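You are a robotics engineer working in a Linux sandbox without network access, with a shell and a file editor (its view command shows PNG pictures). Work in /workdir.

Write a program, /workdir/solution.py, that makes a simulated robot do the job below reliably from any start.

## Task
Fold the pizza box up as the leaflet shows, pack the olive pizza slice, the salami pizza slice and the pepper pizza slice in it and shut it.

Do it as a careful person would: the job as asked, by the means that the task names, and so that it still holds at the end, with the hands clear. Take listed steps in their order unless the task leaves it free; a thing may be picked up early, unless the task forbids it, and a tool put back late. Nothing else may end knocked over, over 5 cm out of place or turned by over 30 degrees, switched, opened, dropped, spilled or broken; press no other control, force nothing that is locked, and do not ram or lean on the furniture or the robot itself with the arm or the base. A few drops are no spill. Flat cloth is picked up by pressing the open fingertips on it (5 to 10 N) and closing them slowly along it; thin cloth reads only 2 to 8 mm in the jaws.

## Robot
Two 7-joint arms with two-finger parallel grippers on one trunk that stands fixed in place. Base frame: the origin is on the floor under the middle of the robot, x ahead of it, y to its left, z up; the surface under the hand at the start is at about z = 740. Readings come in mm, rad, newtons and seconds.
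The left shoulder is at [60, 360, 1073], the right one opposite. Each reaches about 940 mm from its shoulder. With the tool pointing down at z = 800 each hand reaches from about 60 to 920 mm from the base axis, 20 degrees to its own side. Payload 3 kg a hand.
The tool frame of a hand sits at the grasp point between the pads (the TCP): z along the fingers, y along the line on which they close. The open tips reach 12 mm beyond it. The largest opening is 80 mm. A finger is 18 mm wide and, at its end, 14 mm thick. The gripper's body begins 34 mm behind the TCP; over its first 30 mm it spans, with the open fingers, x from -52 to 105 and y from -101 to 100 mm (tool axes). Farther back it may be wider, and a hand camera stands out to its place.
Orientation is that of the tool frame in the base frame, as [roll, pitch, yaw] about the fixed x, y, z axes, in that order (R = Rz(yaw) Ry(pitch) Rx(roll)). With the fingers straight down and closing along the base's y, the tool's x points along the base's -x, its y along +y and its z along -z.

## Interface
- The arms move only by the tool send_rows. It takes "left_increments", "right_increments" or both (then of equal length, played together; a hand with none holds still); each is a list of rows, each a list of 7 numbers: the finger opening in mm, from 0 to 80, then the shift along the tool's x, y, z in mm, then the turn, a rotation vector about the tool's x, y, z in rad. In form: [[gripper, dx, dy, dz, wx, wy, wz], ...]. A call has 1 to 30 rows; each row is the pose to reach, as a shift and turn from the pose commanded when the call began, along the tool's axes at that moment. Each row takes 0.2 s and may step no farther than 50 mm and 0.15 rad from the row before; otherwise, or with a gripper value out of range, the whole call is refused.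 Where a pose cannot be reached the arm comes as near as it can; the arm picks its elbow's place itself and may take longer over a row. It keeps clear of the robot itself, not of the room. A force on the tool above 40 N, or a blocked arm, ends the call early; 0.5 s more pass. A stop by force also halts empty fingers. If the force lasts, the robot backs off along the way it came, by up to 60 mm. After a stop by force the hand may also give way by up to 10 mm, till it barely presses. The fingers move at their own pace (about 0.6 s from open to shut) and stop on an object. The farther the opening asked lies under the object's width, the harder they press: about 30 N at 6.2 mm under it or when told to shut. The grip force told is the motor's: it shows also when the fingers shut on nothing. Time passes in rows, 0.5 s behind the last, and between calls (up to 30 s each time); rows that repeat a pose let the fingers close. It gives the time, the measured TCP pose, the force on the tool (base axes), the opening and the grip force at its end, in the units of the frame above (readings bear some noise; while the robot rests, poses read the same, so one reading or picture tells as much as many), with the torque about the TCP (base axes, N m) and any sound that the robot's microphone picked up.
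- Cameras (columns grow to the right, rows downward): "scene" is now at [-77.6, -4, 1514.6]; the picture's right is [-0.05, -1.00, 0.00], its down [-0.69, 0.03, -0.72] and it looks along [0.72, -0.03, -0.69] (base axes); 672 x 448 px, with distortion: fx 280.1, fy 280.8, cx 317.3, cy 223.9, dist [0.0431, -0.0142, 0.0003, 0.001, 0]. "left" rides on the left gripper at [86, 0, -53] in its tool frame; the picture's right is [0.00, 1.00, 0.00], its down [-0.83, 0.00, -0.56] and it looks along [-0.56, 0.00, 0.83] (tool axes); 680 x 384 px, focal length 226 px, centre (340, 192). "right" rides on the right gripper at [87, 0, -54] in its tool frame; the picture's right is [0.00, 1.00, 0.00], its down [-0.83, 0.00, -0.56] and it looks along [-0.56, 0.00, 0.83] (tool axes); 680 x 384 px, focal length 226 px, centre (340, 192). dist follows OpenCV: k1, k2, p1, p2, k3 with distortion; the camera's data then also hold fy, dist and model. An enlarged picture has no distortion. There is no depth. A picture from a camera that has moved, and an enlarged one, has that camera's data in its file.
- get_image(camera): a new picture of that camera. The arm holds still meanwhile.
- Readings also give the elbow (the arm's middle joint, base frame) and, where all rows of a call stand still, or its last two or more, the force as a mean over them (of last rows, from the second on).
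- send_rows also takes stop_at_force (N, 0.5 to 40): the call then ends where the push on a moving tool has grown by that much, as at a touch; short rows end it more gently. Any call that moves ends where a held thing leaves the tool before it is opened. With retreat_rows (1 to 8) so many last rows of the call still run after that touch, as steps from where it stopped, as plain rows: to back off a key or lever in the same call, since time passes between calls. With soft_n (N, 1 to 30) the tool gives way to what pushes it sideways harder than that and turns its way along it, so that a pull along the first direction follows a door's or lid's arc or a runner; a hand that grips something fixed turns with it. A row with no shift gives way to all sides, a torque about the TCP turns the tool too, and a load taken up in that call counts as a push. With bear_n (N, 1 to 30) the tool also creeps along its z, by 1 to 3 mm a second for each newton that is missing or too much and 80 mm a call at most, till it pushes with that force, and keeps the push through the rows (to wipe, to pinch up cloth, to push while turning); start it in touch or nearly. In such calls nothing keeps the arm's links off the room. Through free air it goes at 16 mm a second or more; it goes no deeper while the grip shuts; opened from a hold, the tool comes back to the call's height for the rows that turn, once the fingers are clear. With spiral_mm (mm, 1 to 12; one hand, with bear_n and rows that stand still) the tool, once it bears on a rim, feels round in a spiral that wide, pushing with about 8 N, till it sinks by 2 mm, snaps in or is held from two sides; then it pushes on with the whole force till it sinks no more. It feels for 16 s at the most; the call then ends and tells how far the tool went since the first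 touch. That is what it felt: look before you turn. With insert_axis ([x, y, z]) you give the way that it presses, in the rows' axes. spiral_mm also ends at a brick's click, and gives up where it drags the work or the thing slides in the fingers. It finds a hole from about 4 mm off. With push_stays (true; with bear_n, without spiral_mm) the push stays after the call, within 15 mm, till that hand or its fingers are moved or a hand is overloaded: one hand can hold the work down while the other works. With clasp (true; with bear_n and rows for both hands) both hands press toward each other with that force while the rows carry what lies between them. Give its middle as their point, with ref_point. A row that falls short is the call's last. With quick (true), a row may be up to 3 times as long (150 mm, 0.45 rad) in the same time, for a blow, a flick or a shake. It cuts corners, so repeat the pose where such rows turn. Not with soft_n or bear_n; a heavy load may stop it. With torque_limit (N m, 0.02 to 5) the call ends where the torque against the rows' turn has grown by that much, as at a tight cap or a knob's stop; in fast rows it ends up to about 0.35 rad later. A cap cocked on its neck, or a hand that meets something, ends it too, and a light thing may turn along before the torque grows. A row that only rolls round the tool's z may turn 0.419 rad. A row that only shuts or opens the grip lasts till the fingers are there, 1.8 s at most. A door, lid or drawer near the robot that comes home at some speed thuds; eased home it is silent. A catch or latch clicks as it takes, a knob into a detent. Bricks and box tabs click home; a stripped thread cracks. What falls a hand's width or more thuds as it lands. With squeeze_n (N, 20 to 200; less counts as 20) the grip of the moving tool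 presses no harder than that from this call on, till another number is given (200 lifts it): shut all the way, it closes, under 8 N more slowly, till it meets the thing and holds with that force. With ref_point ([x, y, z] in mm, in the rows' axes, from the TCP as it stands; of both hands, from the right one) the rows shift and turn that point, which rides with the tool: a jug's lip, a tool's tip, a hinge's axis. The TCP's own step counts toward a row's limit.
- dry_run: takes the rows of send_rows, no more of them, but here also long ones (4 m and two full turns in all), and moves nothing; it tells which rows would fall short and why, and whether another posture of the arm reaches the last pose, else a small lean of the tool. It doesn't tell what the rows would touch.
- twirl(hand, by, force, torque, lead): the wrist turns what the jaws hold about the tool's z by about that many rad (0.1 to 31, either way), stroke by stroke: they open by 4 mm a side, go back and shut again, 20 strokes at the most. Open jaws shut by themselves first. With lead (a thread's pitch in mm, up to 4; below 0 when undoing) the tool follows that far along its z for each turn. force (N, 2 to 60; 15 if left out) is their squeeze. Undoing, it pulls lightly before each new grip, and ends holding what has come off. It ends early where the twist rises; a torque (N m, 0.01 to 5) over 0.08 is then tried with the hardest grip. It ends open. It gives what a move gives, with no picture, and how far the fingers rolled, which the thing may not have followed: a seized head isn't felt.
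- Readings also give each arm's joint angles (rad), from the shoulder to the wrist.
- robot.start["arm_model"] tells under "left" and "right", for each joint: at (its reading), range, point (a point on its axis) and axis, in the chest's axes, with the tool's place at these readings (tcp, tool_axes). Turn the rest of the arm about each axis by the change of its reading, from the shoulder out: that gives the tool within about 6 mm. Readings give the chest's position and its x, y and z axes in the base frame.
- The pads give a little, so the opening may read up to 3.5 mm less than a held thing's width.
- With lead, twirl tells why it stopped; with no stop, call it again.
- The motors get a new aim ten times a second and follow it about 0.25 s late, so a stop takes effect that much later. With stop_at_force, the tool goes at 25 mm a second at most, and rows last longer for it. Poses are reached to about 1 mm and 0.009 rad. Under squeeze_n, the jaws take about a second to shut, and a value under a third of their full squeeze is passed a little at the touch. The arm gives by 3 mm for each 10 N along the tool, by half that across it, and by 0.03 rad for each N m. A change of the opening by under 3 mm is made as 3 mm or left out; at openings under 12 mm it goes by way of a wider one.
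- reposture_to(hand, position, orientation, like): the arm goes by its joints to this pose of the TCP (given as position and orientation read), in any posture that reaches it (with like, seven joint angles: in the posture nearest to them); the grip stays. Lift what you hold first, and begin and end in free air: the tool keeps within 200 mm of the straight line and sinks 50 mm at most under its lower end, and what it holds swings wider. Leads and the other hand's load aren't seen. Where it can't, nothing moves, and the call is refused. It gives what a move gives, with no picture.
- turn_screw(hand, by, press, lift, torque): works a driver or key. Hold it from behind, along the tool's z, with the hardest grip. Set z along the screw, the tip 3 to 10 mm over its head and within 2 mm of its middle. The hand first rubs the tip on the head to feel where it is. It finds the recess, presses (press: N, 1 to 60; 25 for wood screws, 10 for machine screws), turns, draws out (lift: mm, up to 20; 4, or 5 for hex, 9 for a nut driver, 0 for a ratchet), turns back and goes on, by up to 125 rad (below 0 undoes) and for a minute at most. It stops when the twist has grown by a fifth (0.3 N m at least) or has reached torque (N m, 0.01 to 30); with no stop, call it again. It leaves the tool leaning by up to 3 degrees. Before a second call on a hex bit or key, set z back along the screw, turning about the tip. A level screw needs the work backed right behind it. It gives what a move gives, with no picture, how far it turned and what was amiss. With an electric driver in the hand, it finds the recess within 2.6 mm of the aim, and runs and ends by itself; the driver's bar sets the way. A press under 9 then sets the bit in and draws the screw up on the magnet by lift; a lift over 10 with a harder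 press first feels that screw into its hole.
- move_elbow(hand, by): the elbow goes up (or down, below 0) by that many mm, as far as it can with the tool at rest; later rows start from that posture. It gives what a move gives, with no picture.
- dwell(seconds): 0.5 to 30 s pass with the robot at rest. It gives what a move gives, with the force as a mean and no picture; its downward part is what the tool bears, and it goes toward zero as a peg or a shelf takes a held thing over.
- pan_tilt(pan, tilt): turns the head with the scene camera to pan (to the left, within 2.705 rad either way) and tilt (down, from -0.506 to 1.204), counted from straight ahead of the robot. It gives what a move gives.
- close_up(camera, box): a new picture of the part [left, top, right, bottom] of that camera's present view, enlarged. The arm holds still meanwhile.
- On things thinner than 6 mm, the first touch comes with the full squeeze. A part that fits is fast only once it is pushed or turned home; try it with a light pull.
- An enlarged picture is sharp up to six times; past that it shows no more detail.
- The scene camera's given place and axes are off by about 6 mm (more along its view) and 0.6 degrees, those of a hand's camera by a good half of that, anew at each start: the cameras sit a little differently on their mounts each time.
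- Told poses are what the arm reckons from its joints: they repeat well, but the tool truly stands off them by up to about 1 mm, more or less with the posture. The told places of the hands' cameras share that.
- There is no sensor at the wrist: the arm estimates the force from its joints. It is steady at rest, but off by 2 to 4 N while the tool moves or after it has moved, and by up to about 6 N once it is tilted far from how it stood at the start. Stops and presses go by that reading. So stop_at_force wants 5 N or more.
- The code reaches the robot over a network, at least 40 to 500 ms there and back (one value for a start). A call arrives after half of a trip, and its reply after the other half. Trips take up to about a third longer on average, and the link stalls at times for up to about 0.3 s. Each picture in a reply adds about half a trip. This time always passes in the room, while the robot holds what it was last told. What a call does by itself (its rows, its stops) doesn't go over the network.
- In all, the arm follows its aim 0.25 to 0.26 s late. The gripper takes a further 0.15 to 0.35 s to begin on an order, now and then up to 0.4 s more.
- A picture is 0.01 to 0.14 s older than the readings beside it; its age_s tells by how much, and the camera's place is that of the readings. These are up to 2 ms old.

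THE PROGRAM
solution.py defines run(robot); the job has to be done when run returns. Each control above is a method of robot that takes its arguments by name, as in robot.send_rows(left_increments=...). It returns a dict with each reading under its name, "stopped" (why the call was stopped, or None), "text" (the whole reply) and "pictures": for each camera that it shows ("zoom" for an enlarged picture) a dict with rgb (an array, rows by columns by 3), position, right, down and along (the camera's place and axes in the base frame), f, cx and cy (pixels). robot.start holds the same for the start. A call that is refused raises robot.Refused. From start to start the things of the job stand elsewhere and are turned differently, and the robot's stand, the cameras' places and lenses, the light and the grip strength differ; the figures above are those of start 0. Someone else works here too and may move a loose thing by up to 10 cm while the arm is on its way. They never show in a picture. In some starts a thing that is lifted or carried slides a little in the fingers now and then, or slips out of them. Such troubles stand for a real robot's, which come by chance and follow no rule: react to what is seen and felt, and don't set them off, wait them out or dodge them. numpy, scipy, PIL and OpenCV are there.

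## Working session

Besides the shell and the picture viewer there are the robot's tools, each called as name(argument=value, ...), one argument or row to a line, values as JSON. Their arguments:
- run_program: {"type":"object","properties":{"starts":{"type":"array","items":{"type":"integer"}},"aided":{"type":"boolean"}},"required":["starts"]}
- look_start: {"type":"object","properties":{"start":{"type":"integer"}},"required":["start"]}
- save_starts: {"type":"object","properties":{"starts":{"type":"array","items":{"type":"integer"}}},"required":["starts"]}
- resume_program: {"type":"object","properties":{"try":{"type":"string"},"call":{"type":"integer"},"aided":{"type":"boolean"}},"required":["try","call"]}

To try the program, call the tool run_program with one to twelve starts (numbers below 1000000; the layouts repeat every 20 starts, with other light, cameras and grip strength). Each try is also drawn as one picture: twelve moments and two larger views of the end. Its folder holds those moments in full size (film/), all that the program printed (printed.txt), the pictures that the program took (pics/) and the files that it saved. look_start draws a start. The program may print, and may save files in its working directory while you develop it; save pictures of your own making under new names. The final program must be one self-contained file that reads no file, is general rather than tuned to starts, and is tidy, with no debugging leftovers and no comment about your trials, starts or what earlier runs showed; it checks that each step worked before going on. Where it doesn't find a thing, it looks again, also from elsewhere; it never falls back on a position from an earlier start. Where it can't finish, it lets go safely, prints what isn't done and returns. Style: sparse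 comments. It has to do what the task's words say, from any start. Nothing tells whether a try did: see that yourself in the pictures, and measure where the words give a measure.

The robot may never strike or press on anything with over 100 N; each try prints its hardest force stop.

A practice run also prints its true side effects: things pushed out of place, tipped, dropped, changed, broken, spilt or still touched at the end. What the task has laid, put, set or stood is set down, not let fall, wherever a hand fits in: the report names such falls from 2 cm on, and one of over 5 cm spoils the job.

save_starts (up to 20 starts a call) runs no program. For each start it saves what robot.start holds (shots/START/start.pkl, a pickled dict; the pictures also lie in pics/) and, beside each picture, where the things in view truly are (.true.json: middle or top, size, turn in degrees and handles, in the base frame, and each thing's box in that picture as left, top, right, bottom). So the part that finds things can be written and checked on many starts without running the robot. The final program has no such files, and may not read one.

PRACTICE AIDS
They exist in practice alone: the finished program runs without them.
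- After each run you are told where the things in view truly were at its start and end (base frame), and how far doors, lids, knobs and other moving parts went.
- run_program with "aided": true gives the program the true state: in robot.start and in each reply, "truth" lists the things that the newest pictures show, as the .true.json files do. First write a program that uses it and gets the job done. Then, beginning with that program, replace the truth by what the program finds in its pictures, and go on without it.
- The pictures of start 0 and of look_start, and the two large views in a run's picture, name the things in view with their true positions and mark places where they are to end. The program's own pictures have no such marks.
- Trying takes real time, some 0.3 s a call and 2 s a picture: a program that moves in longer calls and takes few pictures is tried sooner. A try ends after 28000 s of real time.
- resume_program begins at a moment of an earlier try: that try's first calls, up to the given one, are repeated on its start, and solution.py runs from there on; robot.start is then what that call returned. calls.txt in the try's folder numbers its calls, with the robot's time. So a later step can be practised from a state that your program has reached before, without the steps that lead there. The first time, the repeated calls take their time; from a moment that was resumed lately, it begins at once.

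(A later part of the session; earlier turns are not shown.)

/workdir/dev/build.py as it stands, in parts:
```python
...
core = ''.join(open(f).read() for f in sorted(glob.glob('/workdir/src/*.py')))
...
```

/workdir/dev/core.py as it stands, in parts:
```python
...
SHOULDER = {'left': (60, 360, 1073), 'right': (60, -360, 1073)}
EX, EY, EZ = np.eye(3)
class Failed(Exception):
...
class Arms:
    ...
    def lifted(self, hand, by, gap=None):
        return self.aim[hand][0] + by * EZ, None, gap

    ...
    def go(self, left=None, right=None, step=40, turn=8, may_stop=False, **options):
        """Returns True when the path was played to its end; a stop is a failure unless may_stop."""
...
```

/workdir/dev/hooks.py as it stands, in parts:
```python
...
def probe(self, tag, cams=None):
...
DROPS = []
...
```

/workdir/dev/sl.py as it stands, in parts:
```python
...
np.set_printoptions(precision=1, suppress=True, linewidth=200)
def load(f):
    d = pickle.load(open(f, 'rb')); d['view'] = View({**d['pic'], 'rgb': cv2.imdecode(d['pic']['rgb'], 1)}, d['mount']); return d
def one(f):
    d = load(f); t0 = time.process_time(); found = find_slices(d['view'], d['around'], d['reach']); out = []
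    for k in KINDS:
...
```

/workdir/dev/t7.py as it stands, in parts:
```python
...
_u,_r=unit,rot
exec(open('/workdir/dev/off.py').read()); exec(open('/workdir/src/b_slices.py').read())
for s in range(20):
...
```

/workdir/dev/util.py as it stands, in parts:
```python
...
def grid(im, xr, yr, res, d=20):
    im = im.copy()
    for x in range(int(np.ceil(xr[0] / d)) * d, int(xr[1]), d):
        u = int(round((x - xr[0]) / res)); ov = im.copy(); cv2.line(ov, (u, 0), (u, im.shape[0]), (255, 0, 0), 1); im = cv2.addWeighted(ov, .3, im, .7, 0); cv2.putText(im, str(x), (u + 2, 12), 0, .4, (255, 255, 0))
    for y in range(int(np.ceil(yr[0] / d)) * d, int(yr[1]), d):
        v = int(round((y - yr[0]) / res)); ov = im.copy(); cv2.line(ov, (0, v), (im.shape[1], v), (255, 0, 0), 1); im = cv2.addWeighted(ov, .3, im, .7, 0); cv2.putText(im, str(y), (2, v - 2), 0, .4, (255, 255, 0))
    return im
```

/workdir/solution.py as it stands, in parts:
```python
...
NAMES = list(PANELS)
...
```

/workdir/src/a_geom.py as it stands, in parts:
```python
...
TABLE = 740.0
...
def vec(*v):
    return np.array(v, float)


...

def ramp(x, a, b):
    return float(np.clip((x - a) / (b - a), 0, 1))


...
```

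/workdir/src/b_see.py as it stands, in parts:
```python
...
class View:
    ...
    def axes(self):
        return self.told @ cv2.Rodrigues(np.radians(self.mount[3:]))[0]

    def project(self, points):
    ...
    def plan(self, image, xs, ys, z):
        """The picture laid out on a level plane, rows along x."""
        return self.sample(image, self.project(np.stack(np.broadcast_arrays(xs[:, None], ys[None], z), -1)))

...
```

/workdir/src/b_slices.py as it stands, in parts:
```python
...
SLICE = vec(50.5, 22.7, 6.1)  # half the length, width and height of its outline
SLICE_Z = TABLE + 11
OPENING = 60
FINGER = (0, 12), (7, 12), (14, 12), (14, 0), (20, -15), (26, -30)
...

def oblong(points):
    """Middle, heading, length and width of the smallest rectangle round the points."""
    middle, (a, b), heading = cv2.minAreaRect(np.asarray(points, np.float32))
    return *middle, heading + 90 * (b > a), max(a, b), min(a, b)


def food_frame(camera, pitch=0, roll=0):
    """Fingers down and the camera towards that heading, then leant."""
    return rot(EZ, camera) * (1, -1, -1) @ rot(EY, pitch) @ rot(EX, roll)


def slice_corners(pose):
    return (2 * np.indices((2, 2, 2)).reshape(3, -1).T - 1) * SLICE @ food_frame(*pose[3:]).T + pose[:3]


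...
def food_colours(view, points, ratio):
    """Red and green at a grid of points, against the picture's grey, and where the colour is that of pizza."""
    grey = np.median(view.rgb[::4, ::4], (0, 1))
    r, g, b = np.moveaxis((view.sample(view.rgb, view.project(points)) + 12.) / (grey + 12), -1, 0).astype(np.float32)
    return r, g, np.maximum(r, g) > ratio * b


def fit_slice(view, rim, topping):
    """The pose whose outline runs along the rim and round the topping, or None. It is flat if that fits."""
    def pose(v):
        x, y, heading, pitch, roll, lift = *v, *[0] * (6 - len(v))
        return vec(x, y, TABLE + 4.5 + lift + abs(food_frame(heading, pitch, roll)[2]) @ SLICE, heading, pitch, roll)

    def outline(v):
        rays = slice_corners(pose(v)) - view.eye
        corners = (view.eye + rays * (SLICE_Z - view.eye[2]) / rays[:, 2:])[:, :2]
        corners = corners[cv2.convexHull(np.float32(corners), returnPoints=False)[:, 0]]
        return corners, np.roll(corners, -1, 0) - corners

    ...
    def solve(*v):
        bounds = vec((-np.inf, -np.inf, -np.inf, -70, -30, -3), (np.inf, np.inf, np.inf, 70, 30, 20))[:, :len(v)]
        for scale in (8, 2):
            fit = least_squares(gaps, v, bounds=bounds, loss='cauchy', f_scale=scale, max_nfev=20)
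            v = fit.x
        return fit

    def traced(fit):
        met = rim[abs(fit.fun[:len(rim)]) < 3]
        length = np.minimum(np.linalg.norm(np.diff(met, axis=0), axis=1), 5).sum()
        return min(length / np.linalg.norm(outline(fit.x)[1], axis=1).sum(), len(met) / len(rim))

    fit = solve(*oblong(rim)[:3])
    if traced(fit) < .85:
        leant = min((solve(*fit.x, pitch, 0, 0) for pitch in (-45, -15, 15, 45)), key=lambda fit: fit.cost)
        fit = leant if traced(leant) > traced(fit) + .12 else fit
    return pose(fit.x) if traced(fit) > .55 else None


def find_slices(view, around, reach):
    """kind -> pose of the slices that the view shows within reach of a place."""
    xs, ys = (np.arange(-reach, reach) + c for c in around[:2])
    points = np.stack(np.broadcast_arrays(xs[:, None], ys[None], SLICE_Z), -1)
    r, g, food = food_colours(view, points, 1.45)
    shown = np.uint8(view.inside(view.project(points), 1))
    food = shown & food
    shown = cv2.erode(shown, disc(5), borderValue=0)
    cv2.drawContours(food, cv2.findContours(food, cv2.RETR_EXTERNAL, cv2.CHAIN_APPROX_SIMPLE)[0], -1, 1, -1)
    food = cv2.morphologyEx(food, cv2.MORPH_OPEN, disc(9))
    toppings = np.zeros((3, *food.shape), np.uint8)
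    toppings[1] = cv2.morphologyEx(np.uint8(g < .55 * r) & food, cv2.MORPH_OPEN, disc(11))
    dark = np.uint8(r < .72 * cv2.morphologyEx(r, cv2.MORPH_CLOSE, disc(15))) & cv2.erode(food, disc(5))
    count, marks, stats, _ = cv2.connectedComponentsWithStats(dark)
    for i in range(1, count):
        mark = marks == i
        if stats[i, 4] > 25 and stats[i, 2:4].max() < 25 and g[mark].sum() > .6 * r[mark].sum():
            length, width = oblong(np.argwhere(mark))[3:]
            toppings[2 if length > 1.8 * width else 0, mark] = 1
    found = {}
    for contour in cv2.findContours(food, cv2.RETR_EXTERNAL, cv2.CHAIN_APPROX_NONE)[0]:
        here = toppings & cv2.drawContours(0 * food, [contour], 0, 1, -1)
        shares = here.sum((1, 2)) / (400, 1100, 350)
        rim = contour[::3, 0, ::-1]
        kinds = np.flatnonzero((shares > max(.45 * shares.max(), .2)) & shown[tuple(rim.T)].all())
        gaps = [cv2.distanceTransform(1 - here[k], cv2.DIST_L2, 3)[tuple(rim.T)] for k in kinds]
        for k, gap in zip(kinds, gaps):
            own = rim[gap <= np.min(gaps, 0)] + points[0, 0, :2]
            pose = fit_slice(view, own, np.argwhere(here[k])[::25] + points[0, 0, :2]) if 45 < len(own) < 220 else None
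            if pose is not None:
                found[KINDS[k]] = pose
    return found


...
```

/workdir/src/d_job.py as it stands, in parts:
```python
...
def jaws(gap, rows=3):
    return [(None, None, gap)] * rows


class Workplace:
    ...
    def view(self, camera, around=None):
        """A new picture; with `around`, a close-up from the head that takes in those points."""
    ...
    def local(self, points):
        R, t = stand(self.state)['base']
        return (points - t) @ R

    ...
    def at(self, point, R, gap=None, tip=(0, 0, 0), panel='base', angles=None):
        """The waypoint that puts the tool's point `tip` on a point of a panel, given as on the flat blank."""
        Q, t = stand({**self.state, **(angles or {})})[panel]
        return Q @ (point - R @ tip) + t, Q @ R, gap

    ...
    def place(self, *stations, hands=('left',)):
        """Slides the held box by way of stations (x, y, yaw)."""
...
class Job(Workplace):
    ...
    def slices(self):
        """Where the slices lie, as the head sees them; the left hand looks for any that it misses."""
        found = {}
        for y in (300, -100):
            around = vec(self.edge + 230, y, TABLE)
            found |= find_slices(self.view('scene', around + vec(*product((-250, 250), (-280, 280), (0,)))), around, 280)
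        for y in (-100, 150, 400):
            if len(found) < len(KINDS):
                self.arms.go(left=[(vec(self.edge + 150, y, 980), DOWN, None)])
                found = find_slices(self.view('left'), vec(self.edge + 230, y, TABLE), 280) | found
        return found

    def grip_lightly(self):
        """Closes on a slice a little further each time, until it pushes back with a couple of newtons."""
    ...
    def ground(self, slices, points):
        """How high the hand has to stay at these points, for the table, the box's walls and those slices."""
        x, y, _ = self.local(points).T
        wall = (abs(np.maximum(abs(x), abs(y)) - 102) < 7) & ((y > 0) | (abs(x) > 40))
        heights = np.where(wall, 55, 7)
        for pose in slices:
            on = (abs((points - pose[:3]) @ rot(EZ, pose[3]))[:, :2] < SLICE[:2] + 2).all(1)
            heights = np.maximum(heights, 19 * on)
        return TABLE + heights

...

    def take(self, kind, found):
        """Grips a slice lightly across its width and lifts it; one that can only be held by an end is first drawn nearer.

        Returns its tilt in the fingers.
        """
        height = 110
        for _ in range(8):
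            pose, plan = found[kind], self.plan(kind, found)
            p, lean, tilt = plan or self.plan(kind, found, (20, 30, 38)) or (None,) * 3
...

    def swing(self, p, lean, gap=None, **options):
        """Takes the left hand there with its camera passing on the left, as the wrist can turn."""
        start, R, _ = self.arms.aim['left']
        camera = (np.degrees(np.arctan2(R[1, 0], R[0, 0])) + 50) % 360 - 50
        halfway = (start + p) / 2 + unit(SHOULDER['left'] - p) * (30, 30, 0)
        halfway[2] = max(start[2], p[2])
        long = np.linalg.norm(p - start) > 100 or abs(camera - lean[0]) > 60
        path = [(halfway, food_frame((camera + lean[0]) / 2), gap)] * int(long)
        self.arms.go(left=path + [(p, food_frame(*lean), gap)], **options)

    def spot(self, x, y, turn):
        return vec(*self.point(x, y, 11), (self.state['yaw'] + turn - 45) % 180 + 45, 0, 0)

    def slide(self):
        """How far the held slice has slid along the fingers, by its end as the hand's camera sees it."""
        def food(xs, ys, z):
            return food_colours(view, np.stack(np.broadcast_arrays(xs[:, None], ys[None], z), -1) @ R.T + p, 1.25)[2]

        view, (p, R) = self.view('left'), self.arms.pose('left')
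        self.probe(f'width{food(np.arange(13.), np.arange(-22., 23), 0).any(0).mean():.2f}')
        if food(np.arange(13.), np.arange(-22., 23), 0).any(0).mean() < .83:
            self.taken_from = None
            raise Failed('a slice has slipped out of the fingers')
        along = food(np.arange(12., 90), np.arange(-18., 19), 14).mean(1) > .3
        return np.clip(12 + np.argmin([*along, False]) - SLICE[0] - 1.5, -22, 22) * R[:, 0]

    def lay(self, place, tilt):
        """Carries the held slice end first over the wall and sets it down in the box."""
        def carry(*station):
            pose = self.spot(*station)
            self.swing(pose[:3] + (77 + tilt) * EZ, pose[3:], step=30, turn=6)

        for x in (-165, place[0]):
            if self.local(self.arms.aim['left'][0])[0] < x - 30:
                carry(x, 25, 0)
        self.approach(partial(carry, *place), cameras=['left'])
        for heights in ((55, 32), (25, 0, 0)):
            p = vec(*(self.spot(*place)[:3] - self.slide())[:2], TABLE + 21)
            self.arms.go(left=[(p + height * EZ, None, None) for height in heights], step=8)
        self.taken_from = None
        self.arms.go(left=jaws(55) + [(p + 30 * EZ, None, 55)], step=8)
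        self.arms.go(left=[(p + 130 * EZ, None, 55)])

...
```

```bash
cd /workdir && python3 - <<'EOF'
f='/workdir/src/b_slices.py'; s=open(f).read()
s=s.replace('''        if stats[i, 4] > 25 and stats[i, 2:4].max() < 25 and g[mark].sum() > .6 * r[mark].sum():
            length, width = oblong(np.argwhere(mark))[3:]
            toppings[2 if length > 1.8 * width else 0, mark] = 1
''','''        green = g[mark].sum() / r[mark].sum()
        if stats[i, 4] > 25 and stats[i, 2:4].max() < 28 and green > .6:
            toppings[2 if green > .92 else 0, mark] = 1
''')
a=s.index("def oblong"); b=s.index("def food_frame")
s=s[:a]+s[b:]
s=s.replace("    fit = solve(*oblong(rim)[:3])\n","    middle, (length, width), heading = cv2.minAreaRect(np.float32(rim))\n    fit = solve(*middle, heading + 90 * (width > length))\n")
open(f,'w').write(s)
f='/workdir/src/d_job.py'; s=open(f).read()
a=s.index("    def take(self, kind"); b=s.index("    def swing(self")
s=s[:a]+'''    def hover(self, kind, found):
        """Brings the open hand over a slice, aiming anew by its camera until the slice is where it was expected."""
        heights = [110, 45]
        for _ in range(8):
            plan = self.plan(kind, found) or self.plan(kind, found, (20, 30, 38))
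            if not plan:
                break
            if not heights:
                return plan
            self.swing(plan[0] + heights[0] * EZ, plan[1], OPENING)
            before, seen = found[kind], find_slices(self.view('left'), found[kind], 170)
            if kind in seen:
                found[kind] = pose = seen[kind]
                turned = np.cross(*(food_frame(*at[3:])[:, 0] for at in (before, pose)))
                miss = np.linalg.norm((pose - before)[:3]) + 50 * np.linalg.norm(turned)
                heights = [110, 45] if miss > 25 else heights[-1:] if miss > 7 else heights[1:]
                heights = [110] * len(heights) if abs(pose[4]) > 12 else heights
            elif heights[0] < 110:
                heights = [110]
            else:
                break
        raise Failed(f'the {kind} slice is not where it can be taken')

    def take(self, kind, found):
        """Grips a slice lightly across its width, lifts it and returns its tilt in the fingers.

        One that can only be held by an end is first drawn nearer.
        """
        for _ in range(3):
            p, lean, tilt = self.hover(kind, found)
            R = food_frame(*lean)
            self.laid.pop(kind, None)
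            self.arms.go(left=[(p, R, OPENING)] * 2, step=12)
            self.grip_lightly()
            if self.plan(kind, found) or abs(self.local(p)[:2]).max() < 160:
                self.taken_from = p, lean
                self.arms.go(left=[self.arms.lifted('left', 15), self.arms.lifted('left', 68 + tilt)], step=15)
                return tilt
            shift = 60 * R[:, 1] * (1, 1, 0) * np.sign(R[:, 1] @ (SHOULDER['left'] - p))
            self.arms.go(left=[(p + shift + EZ, R, None)] + jaws(OPENING) + [(p + shift + 110 * EZ, R, None)], step=12)
            found[kind][:3] += shift
        raise Failed(f'the {kind} slice does not come within reach')

'''+s[b:]
open(f,'w').write(s)
EOF
python3 dev/build.py final; python3 dev/sl.py 068 071 072 2>&1 | tail -8;  python3 dev/sl.py 076 | head -8
DROPS="lambda x,y,z: x>-125, None, lambda x,y,z: x>-85, None, lambda x,y,z: z<65, None" TRIES=6 python3 dev/build.py "pack+" 1 072_start312 fold_wings >/dev/null
```

```text
068_start18/sl017.pkl head pepper [-2.3 -0.9  1.4  0.2] [-9.5  1.6] 10
068_start18/sl018.pkl hand pepper [  0.9   2.5 -10.4  -4.1] [0. 0.] 10
068_start3/sl006.pkl hand salami MISSED 0
071_start231/sl006.pkl hand salami MISSED 0
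071_start231/sl016.pkl head pepper [ 0.2 -1.2 12.4 -0.1] [14.5 -0.2] 0
True 277 [ 1.3 -1.2 -1.9  0.2] [1.1 1.  1.  0.4]
False 215 [ 0.3 -0.8 -2.3 -0. ] [1.1 1.2 0.7 0.5]
[0.1 0.1 0.6]
076_start312/sl005.pkl head olive [-2.9 -2.5  3.1 -2.1] [-38.9  -4.8] 38
076_start312/sl006.pkl head olive [-3.1 -2.5  3.3 -2.1] [-39.   -5.1] 38
076_start312/sl007.pkl hand olive [  9.4  -4.2  -4.4 -57.3] [-35.2  -0. ] 38
076_start312/sl008.pkl hand olive [-0.9  2.   1.7 -2.4] [-40.8  -2.3] 38
076_start312/sl009.pkl hand olive [ 0.6 -1.5 -1.5 -0.6] [-37.5  -0.6] 38
076_start312/sl010.pkl hand olive MISSED 38
076_start312/sl011.pkl head olive [-3.  -2.6  3.3 -2.1] [-39.   -4.9] 38
076_start312/sl012.pkl head olive [-3.1 -2.6  3.3 -2. ] [-39.  -5.] 38
```

resume_program(
  try="072_start312",
  call=169,
  aided=true,
)

```text
start 312: the program ran to its end; ended at 646 s after 147 calls; force stops 0; side effects: salami pizza slice was let fall 3 cm into its place; picture: runs/077_start312/film.png
truly, at the start (base frame, mm): pizza box middle [678.0, -198.0, 741.0], turned 171.0 degrees; olive pizza slice middle [778.0, 232.0, 753.0], turned 103.0 degrees; pizza box inside top [678.0, -200.0, 743.0], turned 171.0 degrees; salami pizza slice middle [697.0, 209.0, 753.0], turned 106.0 degrees; pepper pizza slice middle [616.0, 185.0, 753.0], turned 109.0 degrees; pizza box right back ear middle [532.0, -309.0, 741.0], turned to 0.0 degrees (shut 90.0, open 0.0); pizza box back wall middle [658.0, -329.0, 741.0], turned to -0.0 degrees (shut 90.0, open 0.0); pizza box right side middle [552.0, -179.0, 741.0], turned to 0.0 degrees (shut 90.0, open 0.0); pizza tray middle [697.0, 209.0, 745.0], turned 106.0 degrees; pizza box right lid wing middle [521.0, -440.0, 741.0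], turned to 0.0 degrees (shut 90.0, open 0.0); pizza box lid middle [638.0, -454.0, 741.0], turned to 0.0 degrees (shut 90.0, open 0.0); pizza box left back ear middle [783.0, -348.0, 741.0], turned to 0.0 degrees (shut 90.0, open 0.0); pizza box left side middle [804.0, -218.0, 741.0], turned to 0.0 degrees (shut 90.0, open 0.0); pizza box right front ear middle [573.0, -48.0, 741.0], turned to -0.0 degrees (shut 90.0, open 0.0); pizza box front wall middle [699.0, -68.0, 741.0], turned to -0.0 degrees (shut 90.0, open 0.0); pizza box left lid wing middle [753.0, -476.0, 741.0], turned to 0.0 degrees (shut 90.0, open 0.0)
truly, at the end (base frame, mm): pizza box middle [658.0, -52.0, 741.0], turned 90.0 degrees; olive pizza slice middle [598.0, -56.0, 752.0], turned 90.0 degrees; pizza box inside top [656.0, -52.0, 743.0], turned 90.0 degrees; salami pizza slice middle [661.0, 28.0, 785.0], turned 90.0 degrees; pepper pizza slice middle [616.0, 185.0, 753.0], turned 109.0 degrees; pizza box right side middle [658.0, 50.0, 767.0], turned to 89.2 degrees (shut 90.0, open 0.0); pizza box wall top middle [761.0, -53.0, 793.0], turned to 89.4 degrees (shut 90.0, open 0.0); pizza box right front ear middle [761.0, 20.0, 767.0], turned to 89.6 degrees (shut 90.0, open 0.0); pizza box right back ear middle [554.0, 22.0, 767.0], turned to 89.3 degrees (shut 90.0, open 0.0); pizza box inner wall middle [757.0, -53.0, 768.0], turned to 89.8 degrees (shut 90.0, open 0.0); pizza box front wall middle [764.0, -53.0, 767.0], turned to 89.4 degrees (shut 90.0, open 0.0); pizza box back wall middle [528.0, -51.0, 753.0], turned to 25.9 degrees (shut 90.0, open 0.0); pizza box left side middle [657.0, -154.0, 767.0], turned to 89.3 degrees (shut 90.0, open 0.0); pizza box left front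 ear middle [761.0, -125.0, 767.0], turned to 89.6 degrees (shut 90.0, open 0.0); pizza box left back ear middle [553.0, -125.0, 767.0], turned to 88.9 degrees (shut 90.0, open 0.0); pizza box right lid wing middle [434.0, 59.0, 842.0], turned to 51.8 degrees (shut 90.0, open 0.0)
truly, parts that move: pizza box right back ear turns from 90 (shut) to 0 (open) degrees: 0 at the start, 0 to 150.9 on the way, 89.3 at the end; pizza box back wall turns from 90 (shut) to 0 (open) degrees: -0 at the start, -3.8 to 28.7 on the way, 25.9 at the end; pizza box right side turns from 90 (shut) to 0 (open) degrees: 0 at the start, 0 to 89.7 on the way, 89.2 at the end; pizza box right lid wing turns from 90 (shut) to 0 (open) degrees: 0 at the start, 0 to 52.9 on the way, 51.8 at the end; pizza box lid turns from 90 (shut) to 0 (open) degrees: 0 at the start, -2 to 40.7 on the way, 13 at the end; pizza box left back ear turns from 90 (shut) to 0 (open) degrees: 0 at the start, -32.8 to 150.3 on the way, 88.9 at the end; pizza box left side turns from 90 (shut) to 0 (open) degrees: 0 at the start, 0 to 150 on the way, 89.3 at the end; pizza box right front ear turns from 90 (shut) to 0 (open) degrees: -0 at the start, -0.5 to 146.1 on the way, 89.6 at the end
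DROP at [-123.1   10.1   88. ]
pack: a slice has slipped out of the fingers
FAIL1 n=24 ([658.0, -51.0, 741.0], 90.0, 0) [('o', ([-134.,   15.,   40.]), 90.0, 39), ('s', ([-261.,   38.,   13.]), 106.0, 0), ('p', ([-237.,  -43.,   13.]), 109.0, 0)]
DROP at [-84.9   3.3  88. ]
pack: a slice has slipped out of the fingers
FAIL2 n=87 ([658.0, -52.0, 741.0], 90.0, 0) [('o', ([  4., -60.,  12.]), 90.0, 0), ('s', ([-81.,   2.,  45.]), 90.0, 44), ('p', ([-237.,  -44.,   13.]), 109.0, 0)]
pack: the salami slice is not where it can be taken
FAIL3 n=102 ([658.0, -52.0, 741.0], 90.0, 0) [('o', ([  4., -59.,  12.]), 90.0, 0), ('s', ([-81.,   3.,  45.]), 90.0, 44), ('p', ([-238.,  -42.,   13.]), 109.0, 0)]
pack: the salami slice is not where it can be taken
FAIL4 n=117 ([658.0, -52.0, 741.0], 90.0, 0) [('o', ([  3., -59.,  12.]), 90.0, 0), ('s', ([-81.,   3.,  45.]), 90.0, 44), ('p', ([-238.,  -42.,   13.]), 109.0, 0)]
pack: the salami slice is not where it can be taken
FAIL5 n=132 ([658.0, -52.0, 741.0], 90.0, 0) [('o', ([  4., -59.,  12.]), 90.0, 0), ('s', ([-81.,   4.,  45.]), 90.0, 44), ('p', ([-238.,  -42.,   13.]), 109.0, 0)]
pack: the salami slice is not where it can be taken
ABORT pack Failed() [('attempt', 1395)] [0.293, 0.747, 0.377, 1.438, -0.572, 1.229, -0.763] [-0.12, -0.36, -0.021, 2.482, -0.009, 1.019, -0.131]
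```

```bash
cd /workdir
grep -E "\] S[0-9]+ |lay " runs/077_start312/log.txt | sed -n 9,26p | cut -c1-200; ls runs/077_start312/sl*.pkl | wc -l
```

```text
[38] S8 hover o[ 0.1 -1.1 -0.9]-0 [-37.   0.]/39
[63] lay (0, -60, 0) tilt=25.0
[66] S9 slices s[ 1.9 -1.  -2.4]-0 [0. 0.]/0 p[ 2.7 -0.2 -2.4]1 [0. 0.]/0
[67] S10 slices o[ 0.6 -0.2 -1.4]0 [0. 0.]/0
[69] S11 hover s[ 0.1 -0.4 -2.4]0 [0. 0.]/0 p[ 0.4  0.2 -2.4]0 [0. 0.]/0
[71] S12 hover s[ 0.5 -1.7 -2.4]-0 [0. 0.]/0 p[-0.1 -0.5 -2.4]-1 [0. 0.]/0
[86] lay (40, 30, 90) tilt=0.0
[96] S13 slices p[ 2.4 -0.3 -2.4]0 [0. 0.]/0
[97] S14 slices o[ 0.6 -0.1 -1.4]0 [0. 0.]/0
[99] S15 slices s[ 1.3  2.6 -1.9]-3 [38.2  0.5]/44 o[ 0.3  0.3 -1.4]-0 [0. 0.]/0
[101] S16 hover o[ 0.2  0.3 -1.4]-1 [0. 0.]/0
[111] S17 slices p[ 2.4 -0.3 -2.4]0 [0. 0.]/0
[112] S18 slices o[ 0.6 -0.1 -1.4]0 [0. 0.]/0
[114] S19 slices s[ 1.2  2.2 -0.9]-3 [38.3  0.6]/44 o[ 0.5  0.4 -1.4]-0 [0. 0.]/0
[116] S20 hover o[ 0.2  0.5 -1.4]-1 [0. 0.]/0
[126] S21 slices p[ 2.4 -0.2 -2.4]0 [0. 0.]/0
[127] S22 slices o[ 0.6 -0.1 -1.4]0 [0. 0.]/0
[129] S23 slices s[ 0.8  2.2 -1.7]-3 [39.   0.6]/44 o[-0.3  0.4 -1.4]-0 [0. 0.]/0
28
```

```bash
cd /workdir && python3 dev/slv.py '077_start312/13:s' '077_start312/14:s' '077_start312/15:s' '077_start312/16:s' 2>&1 | tail -3; python3 - <<'EOF'
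import sys; sys.path.insert(0,'/workdir/dev')
from sl import *
from PIL import Image
d=load('/workdir/runs/077_start312/sl016.pkl'); a=np.array(Image.open('/workdir/m.png')); b=np.zeros((384,a.shape[1],3),np.uint8); b[:,:680]=d['view'].rgb
Image.fromarray(np.vstack([a,b])).save('/workdir/m.png'); print(d['view'].eye, d['view'].told[:,2], d['around'])
EOF
```

```text
[665.7  87.6 972.4] [-0.  -0.3 -1. ] [662.3  30.6 783.1  87.2  38.2   0.5]
```

View /workdir/m.png

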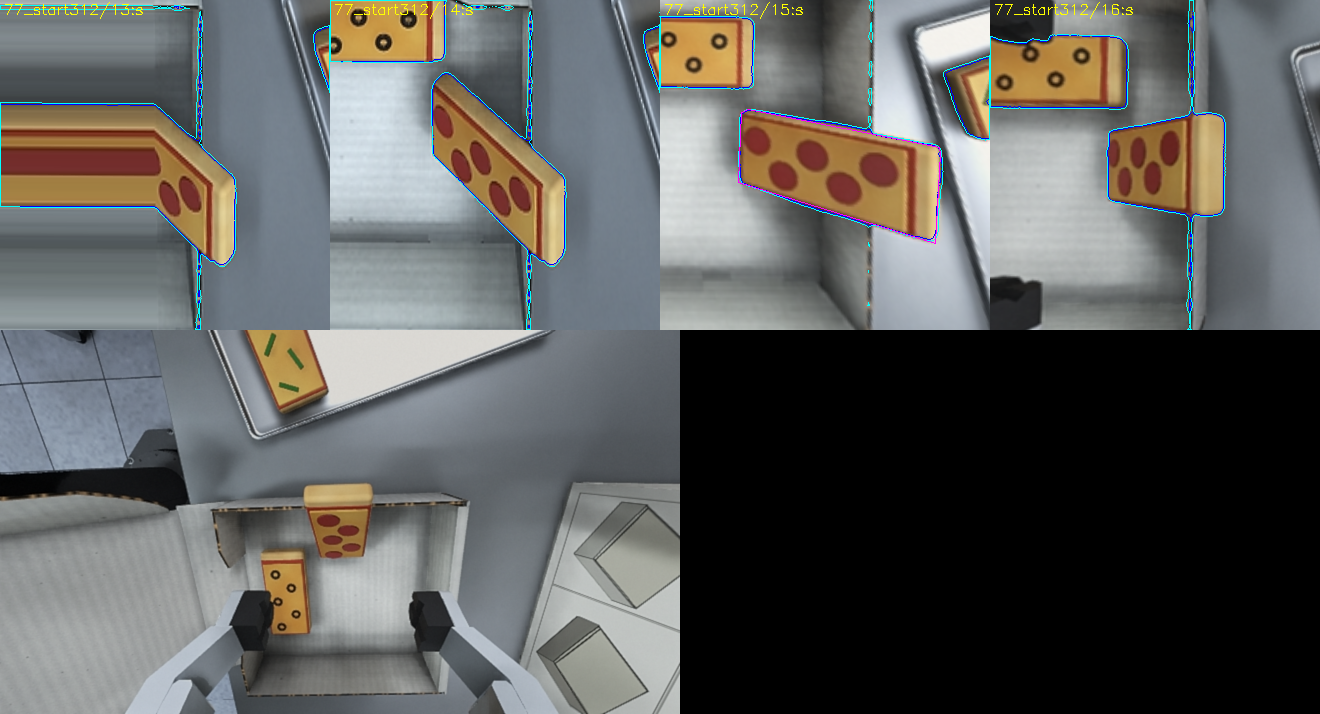

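```bash
cd /workdir && python3 - <<'EOF'
f='/workdir/src/b_slices.py'; s=open(f).read()
s=s.replace('''def fit_slice(view, rim, topping):
    """The pose whose outline runs along the rim and round the topping, or None. It is flat if that fits."""''','''def fit_slice(view, plane, rim, topping):
    """The pose whose outline in that plane runs along the rim and round the topping, or None. It is flat if that fits."""''')
s=s.replace('''        rays = slice_corners(pose(v)) - view.eye
        corners = (view.eye + rays * (SLICE_Z - view.eye[2]) / rays[:, 2:])[:, :2]
''','''        rays = (slice_corners(pose(v)) - view.eye) @ axes
        corners = (eye - rays * eye[2] / rays[:, 2:])[:, :2]
''')
s=s.replace('''    middle, (length, width), heading = cv2.minAreaRect(np.float32(rim))
    fit = solve(*middle, heading + 90 * (width > length))
''','''    axes = food_frame(*plane[3:])
    eye = (view.eye - plane[:3]) @ axes
    middle, (length, width), heading = cv2.minAreaRect(np.float32(rim))
    start = *plane[:2] + axes[:2, :2] @ middle, plane[3] - heading - 90 * (width > length)
    fit = solve(*start)
''')
s=s.replace("leant = min((solve(*fit.x, pitch, 0, 0) for pitch in (-45, -15, 15, 45)), key=lambda fit: fit.cost)","leant = min((solve(*v, pitch, 0, 0) for v in (start, fit.x) for pitch in (-45, -15, 15, 45)), key=lambda f: f.cost)")
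s=s.replace('''def find_slices(view, around, reach):
    """kind -> pose of the slices that the view shows within reach of a place."""
    xs, ys = (np.arange(-reach, reach) + c for c in around[:2])
    points = np.stack(np.broadcast_arrays(xs[:, None], ys[None], SLICE_Z), -1)
''','''def find_slices(view, plane, reach):
    """kind -> pose of the slices that the view shows whole, near to a pose and roughly in its plane."""
    points = grid(range(-reach, reach), range(-reach, reach), 0) @ food_frame(*plane[3:]).T + plane[:3]
''')
s=s.replace('''            own = rim[gap <= np.min(gaps, 0)] + points[0, 0, :2]
            pose = fit_slice(view, own, np.argwhere(here[k])[::25] + points[0, 0, :2]) if 45 < len(own) < 220 else None
''','''            own = rim[gap <= np.min(gaps, 0)]
            pose = fit_slice(view, plane, own - reach, np.argwhere(here[k])[::25] - reach) if 45 < len(own) < 220 else None
''')
s=s.replace("SLICE_Z = TABLE + 11\n","")
open(f,'w').write(s)
f='/workdir/src/a_geom.py'; s=open(f).read()
s=s.replace("def ramp(x, a, b):",'''def grid(xs, ys, z):
    return np.stack(np.broadcast_arrays(vec(*xs)[:, None], vec(*ys), z), -1)


def ramp(x, a, b):''')
open(f,'w').write(s)
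f='/workdir/src/b_see.py'; s=open(f).read()
s=s.replace("self.project(np.stack(np.broadcast_arrays(xs[:, None], ys[None], z), -1))","self.project(grid(xs, ys, z))")
open(f,'w').write(s)
f='/workdir/src/d_job.py'; s=open(f).read()
s=s.replace('''            around = vec(self.edge + 230, y, TABLE)
            found |= find_slices(self.view('scene', around + vec(*product((-250, 250), (-280, 280), (0,)))), around, 280)
''','''            found |= find_slices(self.view('scene', level(y)[:3] + vec(*product((-250, 250), (-280, 280), (-11,)))), level(y), 280)
''').replace('''find_slices(self.view('left'), vec(self.edge + 230, y, TABLE), 280) | found''','''find_slices(self.view('left'), level(y), 280) | found''')
s=s.replace('''misses."""
        found = {}
''','''misses."""
        def level(y):
            return vec(self.edge + 230, y, TABLE + 11, 0, 0, 0)

        found = {}
''')
s=s.replace('''            self.swing(plan[0] + heights[0] * EZ, plan[1], OPENING)
            before, seen = found[kind], find_slices(self.view('left'), found[kind], 170)
''','''            before = found[kind]
            self.swing(plan[0] - heights[0] * food_frame(*before[3:])[:, 2], plan[1], OPENING)
            view = self.view('left')
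            seen = find_slices(view, before * (1, 1, 1, 0, 0, 0), 170) | find_slices(view, before, 170)
''')
a=s.index("        def food(xs, ys, z):"); b=s.index("        return np.clip(12 + np.argmin")
s=s[:a]+'''        view, (p, R) = self.view('left'), self.arms.pose('left')
        across, along = (food_colours(view, points @ R.T + p, 1.25)[2]
                         for points in (grid(range(13), range(-22, 23), 0), grid(range(12, 90), range(-18, 19), 14)))
        self.probe(f'width{across.any(0).mean():.2f} {12 + np.argmin([*along.mean(1) > .3, False]) - 52}')
        if across.any(0).mean() < .83:
            self.taken_from = None
            raise Failed('a slice has slipped out of the fingers')
'''+s[b:]
s=s.replace("np.argmin([*along, False])","np.argmin([*along.mean(1) > .3, False])")
open(f,'w').write(s)
f='/workdir/dev/sl.py'; s=open(f).read()
s=s.replace("d['mount']); return d","d['mount'])\n    if len(d['around']) < 6: d['around'] = vec(*d['around'][:2], 751, 0, 0, 0)\n    return d")
s=s.replace("def load(f):","SLICE_Z = 751\ndef load(f):")
open(f,'w').write(s)
EOF
python3 dev/build.py final; python3 dev/sl.py 068 071 072 2>&1 | tail -8;  python3 dev/sl.py 076 | head -6; python3 dev/sl.py 077 | head -12; grep -h width runs/077*/log.txt
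DROPS="None, lambda x,y,z: x>-85, None, lambda x,y,z: z<65, lambda x,y,z: x>-55, None" TRIES=6 python3 dev/build.py "pack+" 1 072_start312 fold_wings >/dev/null
```

```text
Traceback (most recent call last):
  File "/workdir/dev/sl.py", line 4, in <module>
    from core import *
  File "/workdir/dev/core.py", line 1238
    return np.clip(12 + np.argmin([*along.mean(1) > .3, False]) - SLICE[0] - 1.5, -22, 22) * R[:, 0]
                                                  ^
SyntaxError: invalid syntax
[23] width0.00
[58] width0.98
[60] width0.93
[86] width0.00Traceback (most recent call last):
    code = loader.source_to_code(source_bytes, dfile or file,
                                 _optimize=optimize)
  File "<frozen importlib._bootstrap_external>", line 1087, in source_to_code
  File "<frozen importlib._bootstrap>", line 488, in _call_with_frames_removed
  File "/workdir/solution.py", line 1238
    return np.clip(12 + np.argmin([*along.mean(1) > .3, False]) - SLICE[0] - 1.5, -22, 22) * R[:, 0]
                                                  ^
SyntaxError: invalid syntax

During handling of the above exception, another exception occurred:

Traceback (most recent call last):
  File "/workdir/dev/build.py", line 19, in <module>
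    open('/workdir/solution.py', 'w').write(core); py_compile.compile('/workdir/solution.py', doraise=True)
                                                   ~~~~~~~~~~~~~~~~~~^^^^^^^^^^^^^^^^^^^^^^^^^^^^^^^^^^^^^^
py_compile.PyCompileError:   File "/workdir/solution.py", line 1238
    return np.clip(12 + np.argmin([*along.mean(1) > .3, False]) - SLICE[0] - 1.5, -22, 22) * R[:, 0]
                                                  ^
SyntaxError: invalid syntax

Traceback (most recent call last):
  File "/workdir/dev/sl.py", line 4, in <module>
    from core import *
  File "/workdir/dev/core.py", line 1238
    return np.clip(12 + np.argmin([*along.mean(1) > .3, False]) - SLICE[0] - 1.5, -22, 22) * R[:, 0]
                                                  ^
SyntaxError: invalid syntax
Traceback (most recent call last):
  File "/workdir/dev/sl.py", line 4, in <module>
    from core import *
  File "/workdir/dev/core.py", line 1238
    return np.clip(12 + np.argmin([*along.mean(1) > .3, False]) - SLICE[0] - 1.5, -22, 22) * R[:, 0]
                                                  ^
SyntaxError: invalid syntax
Traceback (most recent call last):
  File "/workdir/solution.py", line 1244
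    self.probe(f'width{across.any(0).mean():.2f} {12 + np.argmin([*along.mean(1) > .3, False]) - 52}')
                                                                ^
SyntaxError: f-string: expecting '=', or '!', or ':', or '}'

During handling of the above exception, another exception occurred:

Traceback (most recent call last):
  File "/workdir/dev/build.py", line 19, in <module>
    open('/workdir/solution.py', 'w').write(core); py_compile.compile('/workdir/solution.py', doraise=True)
                                                   ~~~~~~~~~~~~~~~~~~^^^^^^^^^^^^^^^^^^^^^^^^^^^^^^^^^^^^^^
py_compile.PyCompileError:   File "/workdir/solution.py", line 1244
    self.probe(f'width{across.any(0).mean():.2f} {12 + np.argmin([*along.mean(1) > .3, False]) - 52}')
                                                                ^
SyntaxError: f-string: expecting '=', or '!', or ':', or '}'
```

```bash
cd /workdir && python3 - <<'EOF'
f='/workdir/src/d_job.py'; s=open(f).read()
a=s.index("        self.probe(f'width"); b=s.index("    def lay(self")
s=s[:a]+'''        end = 12 + np.argmin(np.append(along.mean(1) > .3, False))
        self.probe(f'width{across.any(0).mean():.2f} {end - 52}')
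        if across.any(0).mean() < .76:
            self.taken_from = None
            raise Failed('a slice has slipped out of the fingers')
        return np.clip(end - 52, -22, 22) * R[:, 0]

'''+s[b:]
open(f,'w').write(s)
EOF
python3 dev/build.py final; python3 dev/sl.py 068 071 072 2>&1 | tail -8;  python3 dev/sl.py 076 | head -6; python3 dev/sl.py 077 | head -12
DROPS="None, lambda x,y,z: x>-85, None, lambda x,y,z: z<65, lambda x,y,z: x>-55, None" TRIES=6 python3 dev/build.py "pack+" 1 072_start312 fold_wings >/dev/null
```

```text
068_start15/sl006.pkl hand salami MISSED 0
068_start18/sl017.pkl head pepper [-1.9 -0.9  0.9  0.1] [ 9.5 -1.7] 10
068_start18/sl018.pkl hand pepper [  1.1   2.6 -10.4  -4.4] [0. 0.] 10
068_start3/sl006.pkl hand salami MISSED 0
071_start231/sl006.pkl hand salami MISSED 0
True 277 [ 1.3 -1.2 -2.   0.2] [1.1 1.  0.5 0.4]
False 215 [ 0.3 -0.7 -2.3 -0. ] [1.1 1.2 0.7 0.5]
[0.1 0.1 0.9]
076_start312/sl005.pkl head olive [-2.9 -2.5  3.1 -2.1] [38.9  4.8] 38
076_start312/sl006.pkl head olive [-3.1 -2.5  3.3 -2.1] [39.   5.1] 38
076_start312/sl007.pkl hand olive [-0.7 -4.   1.5 -1.7] [37.9  2.9] 38
076_start312/sl008.pkl hand olive [-0.9  2.   1.6 -2.4] [40.8  2.3] 38
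076_start312/sl009.pkl hand olive [ 0.4 -2.3 -1.8 -0.5] [35.2 -0.3] 38
076_start312/sl010.pkl hand olive [ 0.3 -2.  -2.3 -0. ] [36.4  1.3] 38
077_start312/sl005.pkl head olive [-3.8 -2.   3.2 -2.2] [40.3  3. ] 39
077_start312/sl006.pkl head olive [-3.3 -2.1  2.8 -1.7] [39.9  2.8] 39
077_start312/sl007.pkl hand olive [ 0.1 -2.1 -1.9 -0.3] [-36.8   0. ] 39
077_start312/sl008.pkl hand olive [ 0.2 -1.7 -1.3 -0.9] [38.1  0. ] 39
077_start312/sl014.pkl head salami MISSED 44
077_start312/sl015.pkl hand salami [ 1.1  2.2 -1.3 -2.4] [-39.3   1.1] 44
077_start312/sl016.pkl hand olive MISSED 0
077_start312/sl016.pkl hand salami [ 0.   0.2 -1.8 -0.9] [-42.8  -0.3] 44
077_start312/sl018.pkl head salami MISSED 44
077_start312/sl019.pkl hand salami [ 1.2  2.2 -0.9 -2.9] [-38.3  -0.6] 44
077_start312/sl020.pkl hand olive MISSED 0
077_start312/sl020.pkl hand salami [ 0.   0.3 -1.5 -0.8] [-42.8   0.2] 44
```

resume_program(
  try="072_start312",
  call=169,
  aided=true,
)

```text
start 312: the program ran to its end; ended at 695 s after 183 calls; force stops 0; side effects: pizza pepper was dropped, not set down; pepper pizza slice was let fall 6 cm into its place; picture: runs/078_start312/film.png
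truly, at the start (base frame, mm): pizza box middle [678.0, -198.0, 741.0], turned 171.0 degrees; olive pizza slice middle [778.0, 232.0, 753.0], turned 103.0 degrees; pizza box inside top [678.0, -200.0, 743.0], turned 171.0 degrees; salami pizza slice middle [697.0, 209.0, 753.0], turned 106.0 degrees; pepper pizza slice middle [616.0, 185.0, 753.0], turned 109.0 degrees; pizza box right back ear middle [532.0, -309.0, 741.0], turned to 0.0 degrees (shut 90.0, open 0.0); pizza box back wall middle [658.0, -329.0, 741.0], turned to -0.0 degrees (shut 90.0, open 0.0); pizza box right side middle [552.0, -179.0, 741.0], turned to 0.0 degrees (shut 90.0, open 0.0); pizza tray middle [697.0, 209.0, 745.0], turned 106.0 degrees; pizza box right lid wing middle [521.0, -440.0, 741.0], turned to 0.0 degrees (shut 90.0, open 0.0); pizza box lid middle [638.0, -454.0, 741.0], turned to 0.0 degrees (shut 90.0, open 0.0); pizza box left back ear middle [783.0, -348.0, 741.0], turned to 0.0 degrees (shut 90.0, open 0.0); pizza box left side middle [804.0, -218.0, 741.0], turned to 0.0 degrees (shut 90.0, open 0.0); pizza box right front ear middle [573.0, -48.0, 741.0], turned to -0.0 degrees (shut 90.0, open 0.0); pizza box front wall middle [699.0, -68.0, 741.0], turned to -0.0 degrees (shut 90.0, open 0.0); pizza box left lid wing middle [753.0, -476.0, 741.0], turned to 0.0 degrees (shut 90.0, open 0.0)
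truly, at the end (base frame, mm): pizza box middle [658.0, -45.0, 741.0], turned 90.0 degrees; olive pizza slice middle [599.0, -47.0, 752.0], turned 90.0 degrees; pizza box inside top [657.0, -45.0, 743.0], turned 90.0 degrees; salami pizza slice middle [683.0, -86.0, 752.0], turned -180.0 degrees; pepper pizza slice middle [692.0, -7.0, 752.0], turned 180.0 degrees; pizza box left lid wing middle [435.0, -155.0, 843.0], turned to 52.0 degrees (shut 90.0, open 0.0); pizza box right lid wing middle [435.0, 64.0, 843.0], turned to 51.8 degrees (shut 90.0, open 0.0); pizza tray middle [697.0, 209.0, 745.0], turned 106.0 degrees; pizza box lid flap middle [365.0, -45.0, 906.0], turned to 100.0 degrees (shut 90.0, open 0.0); pizza box left back ear middle [555.0, -118.0, 767.0], turned to 88.9 degrees (shut 90.0, open 0.0); pizza box right back ear middle [555.0, 28.0, 767.0], turned to 89.3 degrees (shut 90.0, open 0.0); pizza box right side middle [658.0, 57.0, 767.0], turned to 89.1 degrees (shut 90.0, open 0.0); pizza box left side middle [659.0, -147.0, 767.0], turned to 89.2 degrees (shut 90.0, open 0.0); tea towel middle [382.0, 700.0, 853.0], its own corners [[496.0, 867.0, 851.0], [491.0, 865.0, 853.0], [492.0, 858.0, 854.0], [492.0, 854.0, 856.0]], 26% lying open; pizza box lid middle [427.0, -45.0, 828.0], turned to 13.5 degrees (shut 90.0, open 0.0)
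truly, parts that move: pizza box right back ear turns from 90 (shut) to 0 (open) degrees: 0 at the start, 0 to 89.3 on the way, 89.3 at the end; pizza box back wall turns from 90 (shut) to 0 (open) degrees: -0 at the start, -0 to 25.8 on the way, 25.8 at the end; pizza box right side turns from 90 (shut) to 0 (open) degrees: 0 at the start, 0 to 89.1 on the way, 89.1 at the end; pizza box right lid wing turns from 90 (shut) to 0 (open) degrees: 0 at the start, 0 to 51.9 on the way, 51.8 at the end; pizza box lid turns from 90 (shut) to 0 (open) degrees: 0 at the start, 0 to 13.5 on the way, 13.5 at the end; pizza box left back ear turns from 90 (shut) to 0 (open) degrees: 0 at the start, 0 to 88.9 on the way, 88.9 at the end; pizza box left side turns from 90 (shut) to 0 (open) degrees: 0 at the start, 0 to 89.3 on the way, 89.2 at the end; pizza box right front ear turns from 90 (shut) to 0 (open) degrees: -0 at the start, -0 to 89.6 on the way, 89.6 at the end
DROP at [-84.8   3.3  88. ]
pack: a slice has slipped out of the fingers
FAIL1 n=49 ([658.0, -45.0, 741.0], 90.0, 0) [('o', ([  1., -61.,  12.]), 90.0, 0), ('s', ([-79.,   2.,  44.]), 90.0, 42), ('p', ([-231.,  -44.,   13.]), 109.0, 0)]
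DROP at [-40.   33.   64.5]
pack: a slice has slipped out of the fingers
FAIL2 n=105 ([658.0, -45.0, 741.0], 90.0, 0) [('o', ([  1., -61.,  12.]), 90.0, 0), ('s', ([40., 23., 12.]), -180.0, 0), ('p', ([-40.,  32.,  12.]), 180.0, 0)]
DROP at [-40.   31.8  88.5]
pack: a slice has slipped out of the fingers
FAIL3 n=139 ([658.0, -45.0, 741.0], 90.0, 0) [('o', ([  1., -60.,  12.]), 90.0, 0), ('s', ([40., 24., 12.]), -180.0, 0), ('p', ([-40.,  31.,  12.]), -180.0, 0)]
== pack t=695 n=183
```

```bash
cd /workdir && python3 - <<'EOF'
import sys; sys.path.insert(0,'/workdir/dev')
from sl import *
job = Job.__new__(Job); job.state = {'x': 659, 'y': -45.5, 'yaw': -90, **dict.fromkeys(NAMES[1:], 0.)}
for dx in (-36,-38,-39,-40,-41,-44):
    found = {'olive': job.spot(0,-60,0), 'salami': job.spot(40,24,90), 'pepper': job.spot(dx,31,90)}
    print(dx, job.plan('pepper', found, (0,10,20,30)))
EOF
python3 - <<'EOF'
f='/workdir/src/d_job.py'; s=open(f).read()
s=s.replace("wall = (abs(np.maximum(abs(x), abs(y)) - 102) < 7) & ((y > 0) | (abs(x) > 40))","wall = (abs(np.maximum(abs(x), abs(y + 2.5)) - 106) < 6.5) & ((y > 0) | (abs(x) > 40))")
open(f,'w').write(s)
EOF
DROPS="lambda x,y,z: x>-148, lambda x,y,z: x>-104, None, lambda x,y,z: x>-62, lambda x,y,z: x>-15, None, lambda x,y,z: x>-180, None" TRIES=7 python3 dev/build.py "pack+" 1 072_start312 fold_wings >/dev/null; sed -i 's/for _ in range(7):\n            self.arms.park/X/' solution.py; grep -h width runs/078*/log.txt | tr '\n' ' '
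```

```text
-36 (array([690. ,  -9.5, 761. ]), array([180.,   0.,   0.]), np.float64(0.0))
-38 (array([690. ,  -7.5, 761. ]), array([180.,   0.,   0.]), np.float64(0.0))
-39 (array([690. ,  -6.5, 761. ]), array([180.,   0.,   0.]), np.float64(0.0))
-40 (array([690. ,  -5.5, 760.9]), array([180. ,   0. ,  -2.5]), np.float64(0.0))
-41 (array([690. ,  -4.5, 762.6]), array([180. ,   0. ,  -2.5]), np.float64(0.0))
-44 (array([690. ,  -1.5, 762.6]), array([180. ,   0. ,  -2.5]), np.float64(0.0))
[20] width0.96 1 [22] width0.96 2 [48] width0.00 -40 [74] width0.89 -3 [76] width0.84 -3 [99] width0.89 3 [104] width0.60 11 [138] width0.00 16 [173] width0.84 1 [175] width0.82 1 
```

```bash
cd /workdir && awk -F'[][]' '$2>=148' runs/078_start312/log.txt | grep -v "^\[[0-9]*\] L" | sed 's/(\[[^]]*\]), \([0-9.]*\), /\1, /' | cut -c1-130 | head -60
```

```text
[148] S31 slices
[149] S32 slices p[ 0.9 -0.5 -1.4]0 [0. 0.]/0 o[ 1.7 -0.2 -1.4]-0 [0. 0.]/0 s[ 0.4 -0.8 -1.4]0 [0. 0.]/0
[150]   mv [('l', 13, ([690.2,  -6.7, 870. ]), 60.4, 0.1)] 650.4
[151] S33 hover p[ 1.6  0.4 -1.4]0 [0. 0.]/0 s[ 0.4 -0.  -1.4]-0 [0. 0.]/0
[151] S34 hover s[ 0.4 -0.  -1.4]-0 [0. 0.]/0 p[ 1.7  0.4 -1.4]0 [0. 0.]/0
[152]   mv [('l', 2, ([691.8,  -6.1, 806.4]), 60.4, 0.1)] 651.9
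[153] S35 hover p[-0.4  0.7 -1.4]0 [0. 0.]/0 s[ 8.5  1.2 -1.4]-1 [0. 0.]/0
[153] S36 hover p[-0.4  0.7 -1.4]0 [0. 0.]/0 s[ 8.5  1.1 -1.4]-1 [0. 0.]/0
[154]   mv [('l', 5, ([689.8,  -5. , 762.6]), 60.4, 0.0)] 655.4
[155]   mv [('l', 1, ([689. ,  -5.1, 762.2]), 52.4, 0.0)] 656.7
[156]   mv [('l', 1, ([688.9,  -5.2, 762.2]), 45.2, 1.0)] 658.3
[156]    stop: stopped in row 1 (left hand): the held thing left the tool; the commanded pose is now the 
[157]   mv [('l', 1, ([690.2,  -5. , 762.1]), 45.2, 0.8)] 659.2
[158]   mv [('l', 1, ([690.2,  -5. , 762.1]), 45.2, 0.9)] 660.1
[159]   mv [('l', 1, ([690.2,  -5. , 762.1]), 45.2, 0.5)] 661.0
[160]   mv [('l', 1, ([690.2,  -5. , 762.2]), 52.0, 0.1)] 662.0
[161]   mv [('l', 1, ([690.2,  -5. , 762.2]), 44.8, 1.2)] 663.3
[162]   mv [('l', 1, ([690.2,  -5. , 762.2]), 44.8, 1.2)] 664.0
[162]    stop: stopped in row 1 (left hand): the held thing left the tool; the commanded pose is now the 
[163]   mv [('l', 1, ([690.2,  -5. , 762.2]), 44.8, 1.1)] 664.8
[164]   mv [('l', 1, ([690.2,  -5. , 762.2]), 44.8, 1.1)] 665.7
[165]   mv [('l', 1, ([689.1,  -5.2, 762.3]), 51.6, 0.1)] 666.8
[166]   mv [('l', 1, ([689.2,  -5.2, 762.5]), 43.2, 2.1)] 668.1
[167]   mv [('l', 1, ([689.2,  -5.2, 762.5]), 43.2, 1.9)] 669.0
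[168]   mv [('l', 1, ([689.2,  -5.2, 762.5]), 43.2, 1.9)] 669.9
[169]   mv [('l', 5, ([689.6,  -5.6, 830.3]), 43.2, 1.5)] 671.5
[170]   mv [('l', 1, ([688.6,  -6.2, 828.6]), 43.2, 1.6)] 672.4
[173] width0.84 1
[174]   mv [('l', 5, ([690.5,  -6.5, 793.3]), 43.2, 2.2)] 678.7
[175] width0.82 1
[176]   mv [('l', 6, ([691.2,  -6.2, 761.3]), 43.2, 1.8)] 680.9
[177]   mv [('l', 7, ([690.8,  -6.4, 791.2]), 55.2, 0.1)] 683.6
[178]   mv [('l', 3, ([691.2,  -6.2, 890.4]), 55.2, 0.0)] 684.9
[178] lay (-40, 30, 90) tilt=0.0
[181] S37 slices
[182] S38 slices p[ 0.9 -0.3 -1.4]-0 [0. 0.]/0 o[ 1.7 -0.2 -1.4]-0 [0. 0.]/0 s[ 0.4 -0.8 -1.4]0 [0. 0.]/0
[183] == pack t=695 n=183
```

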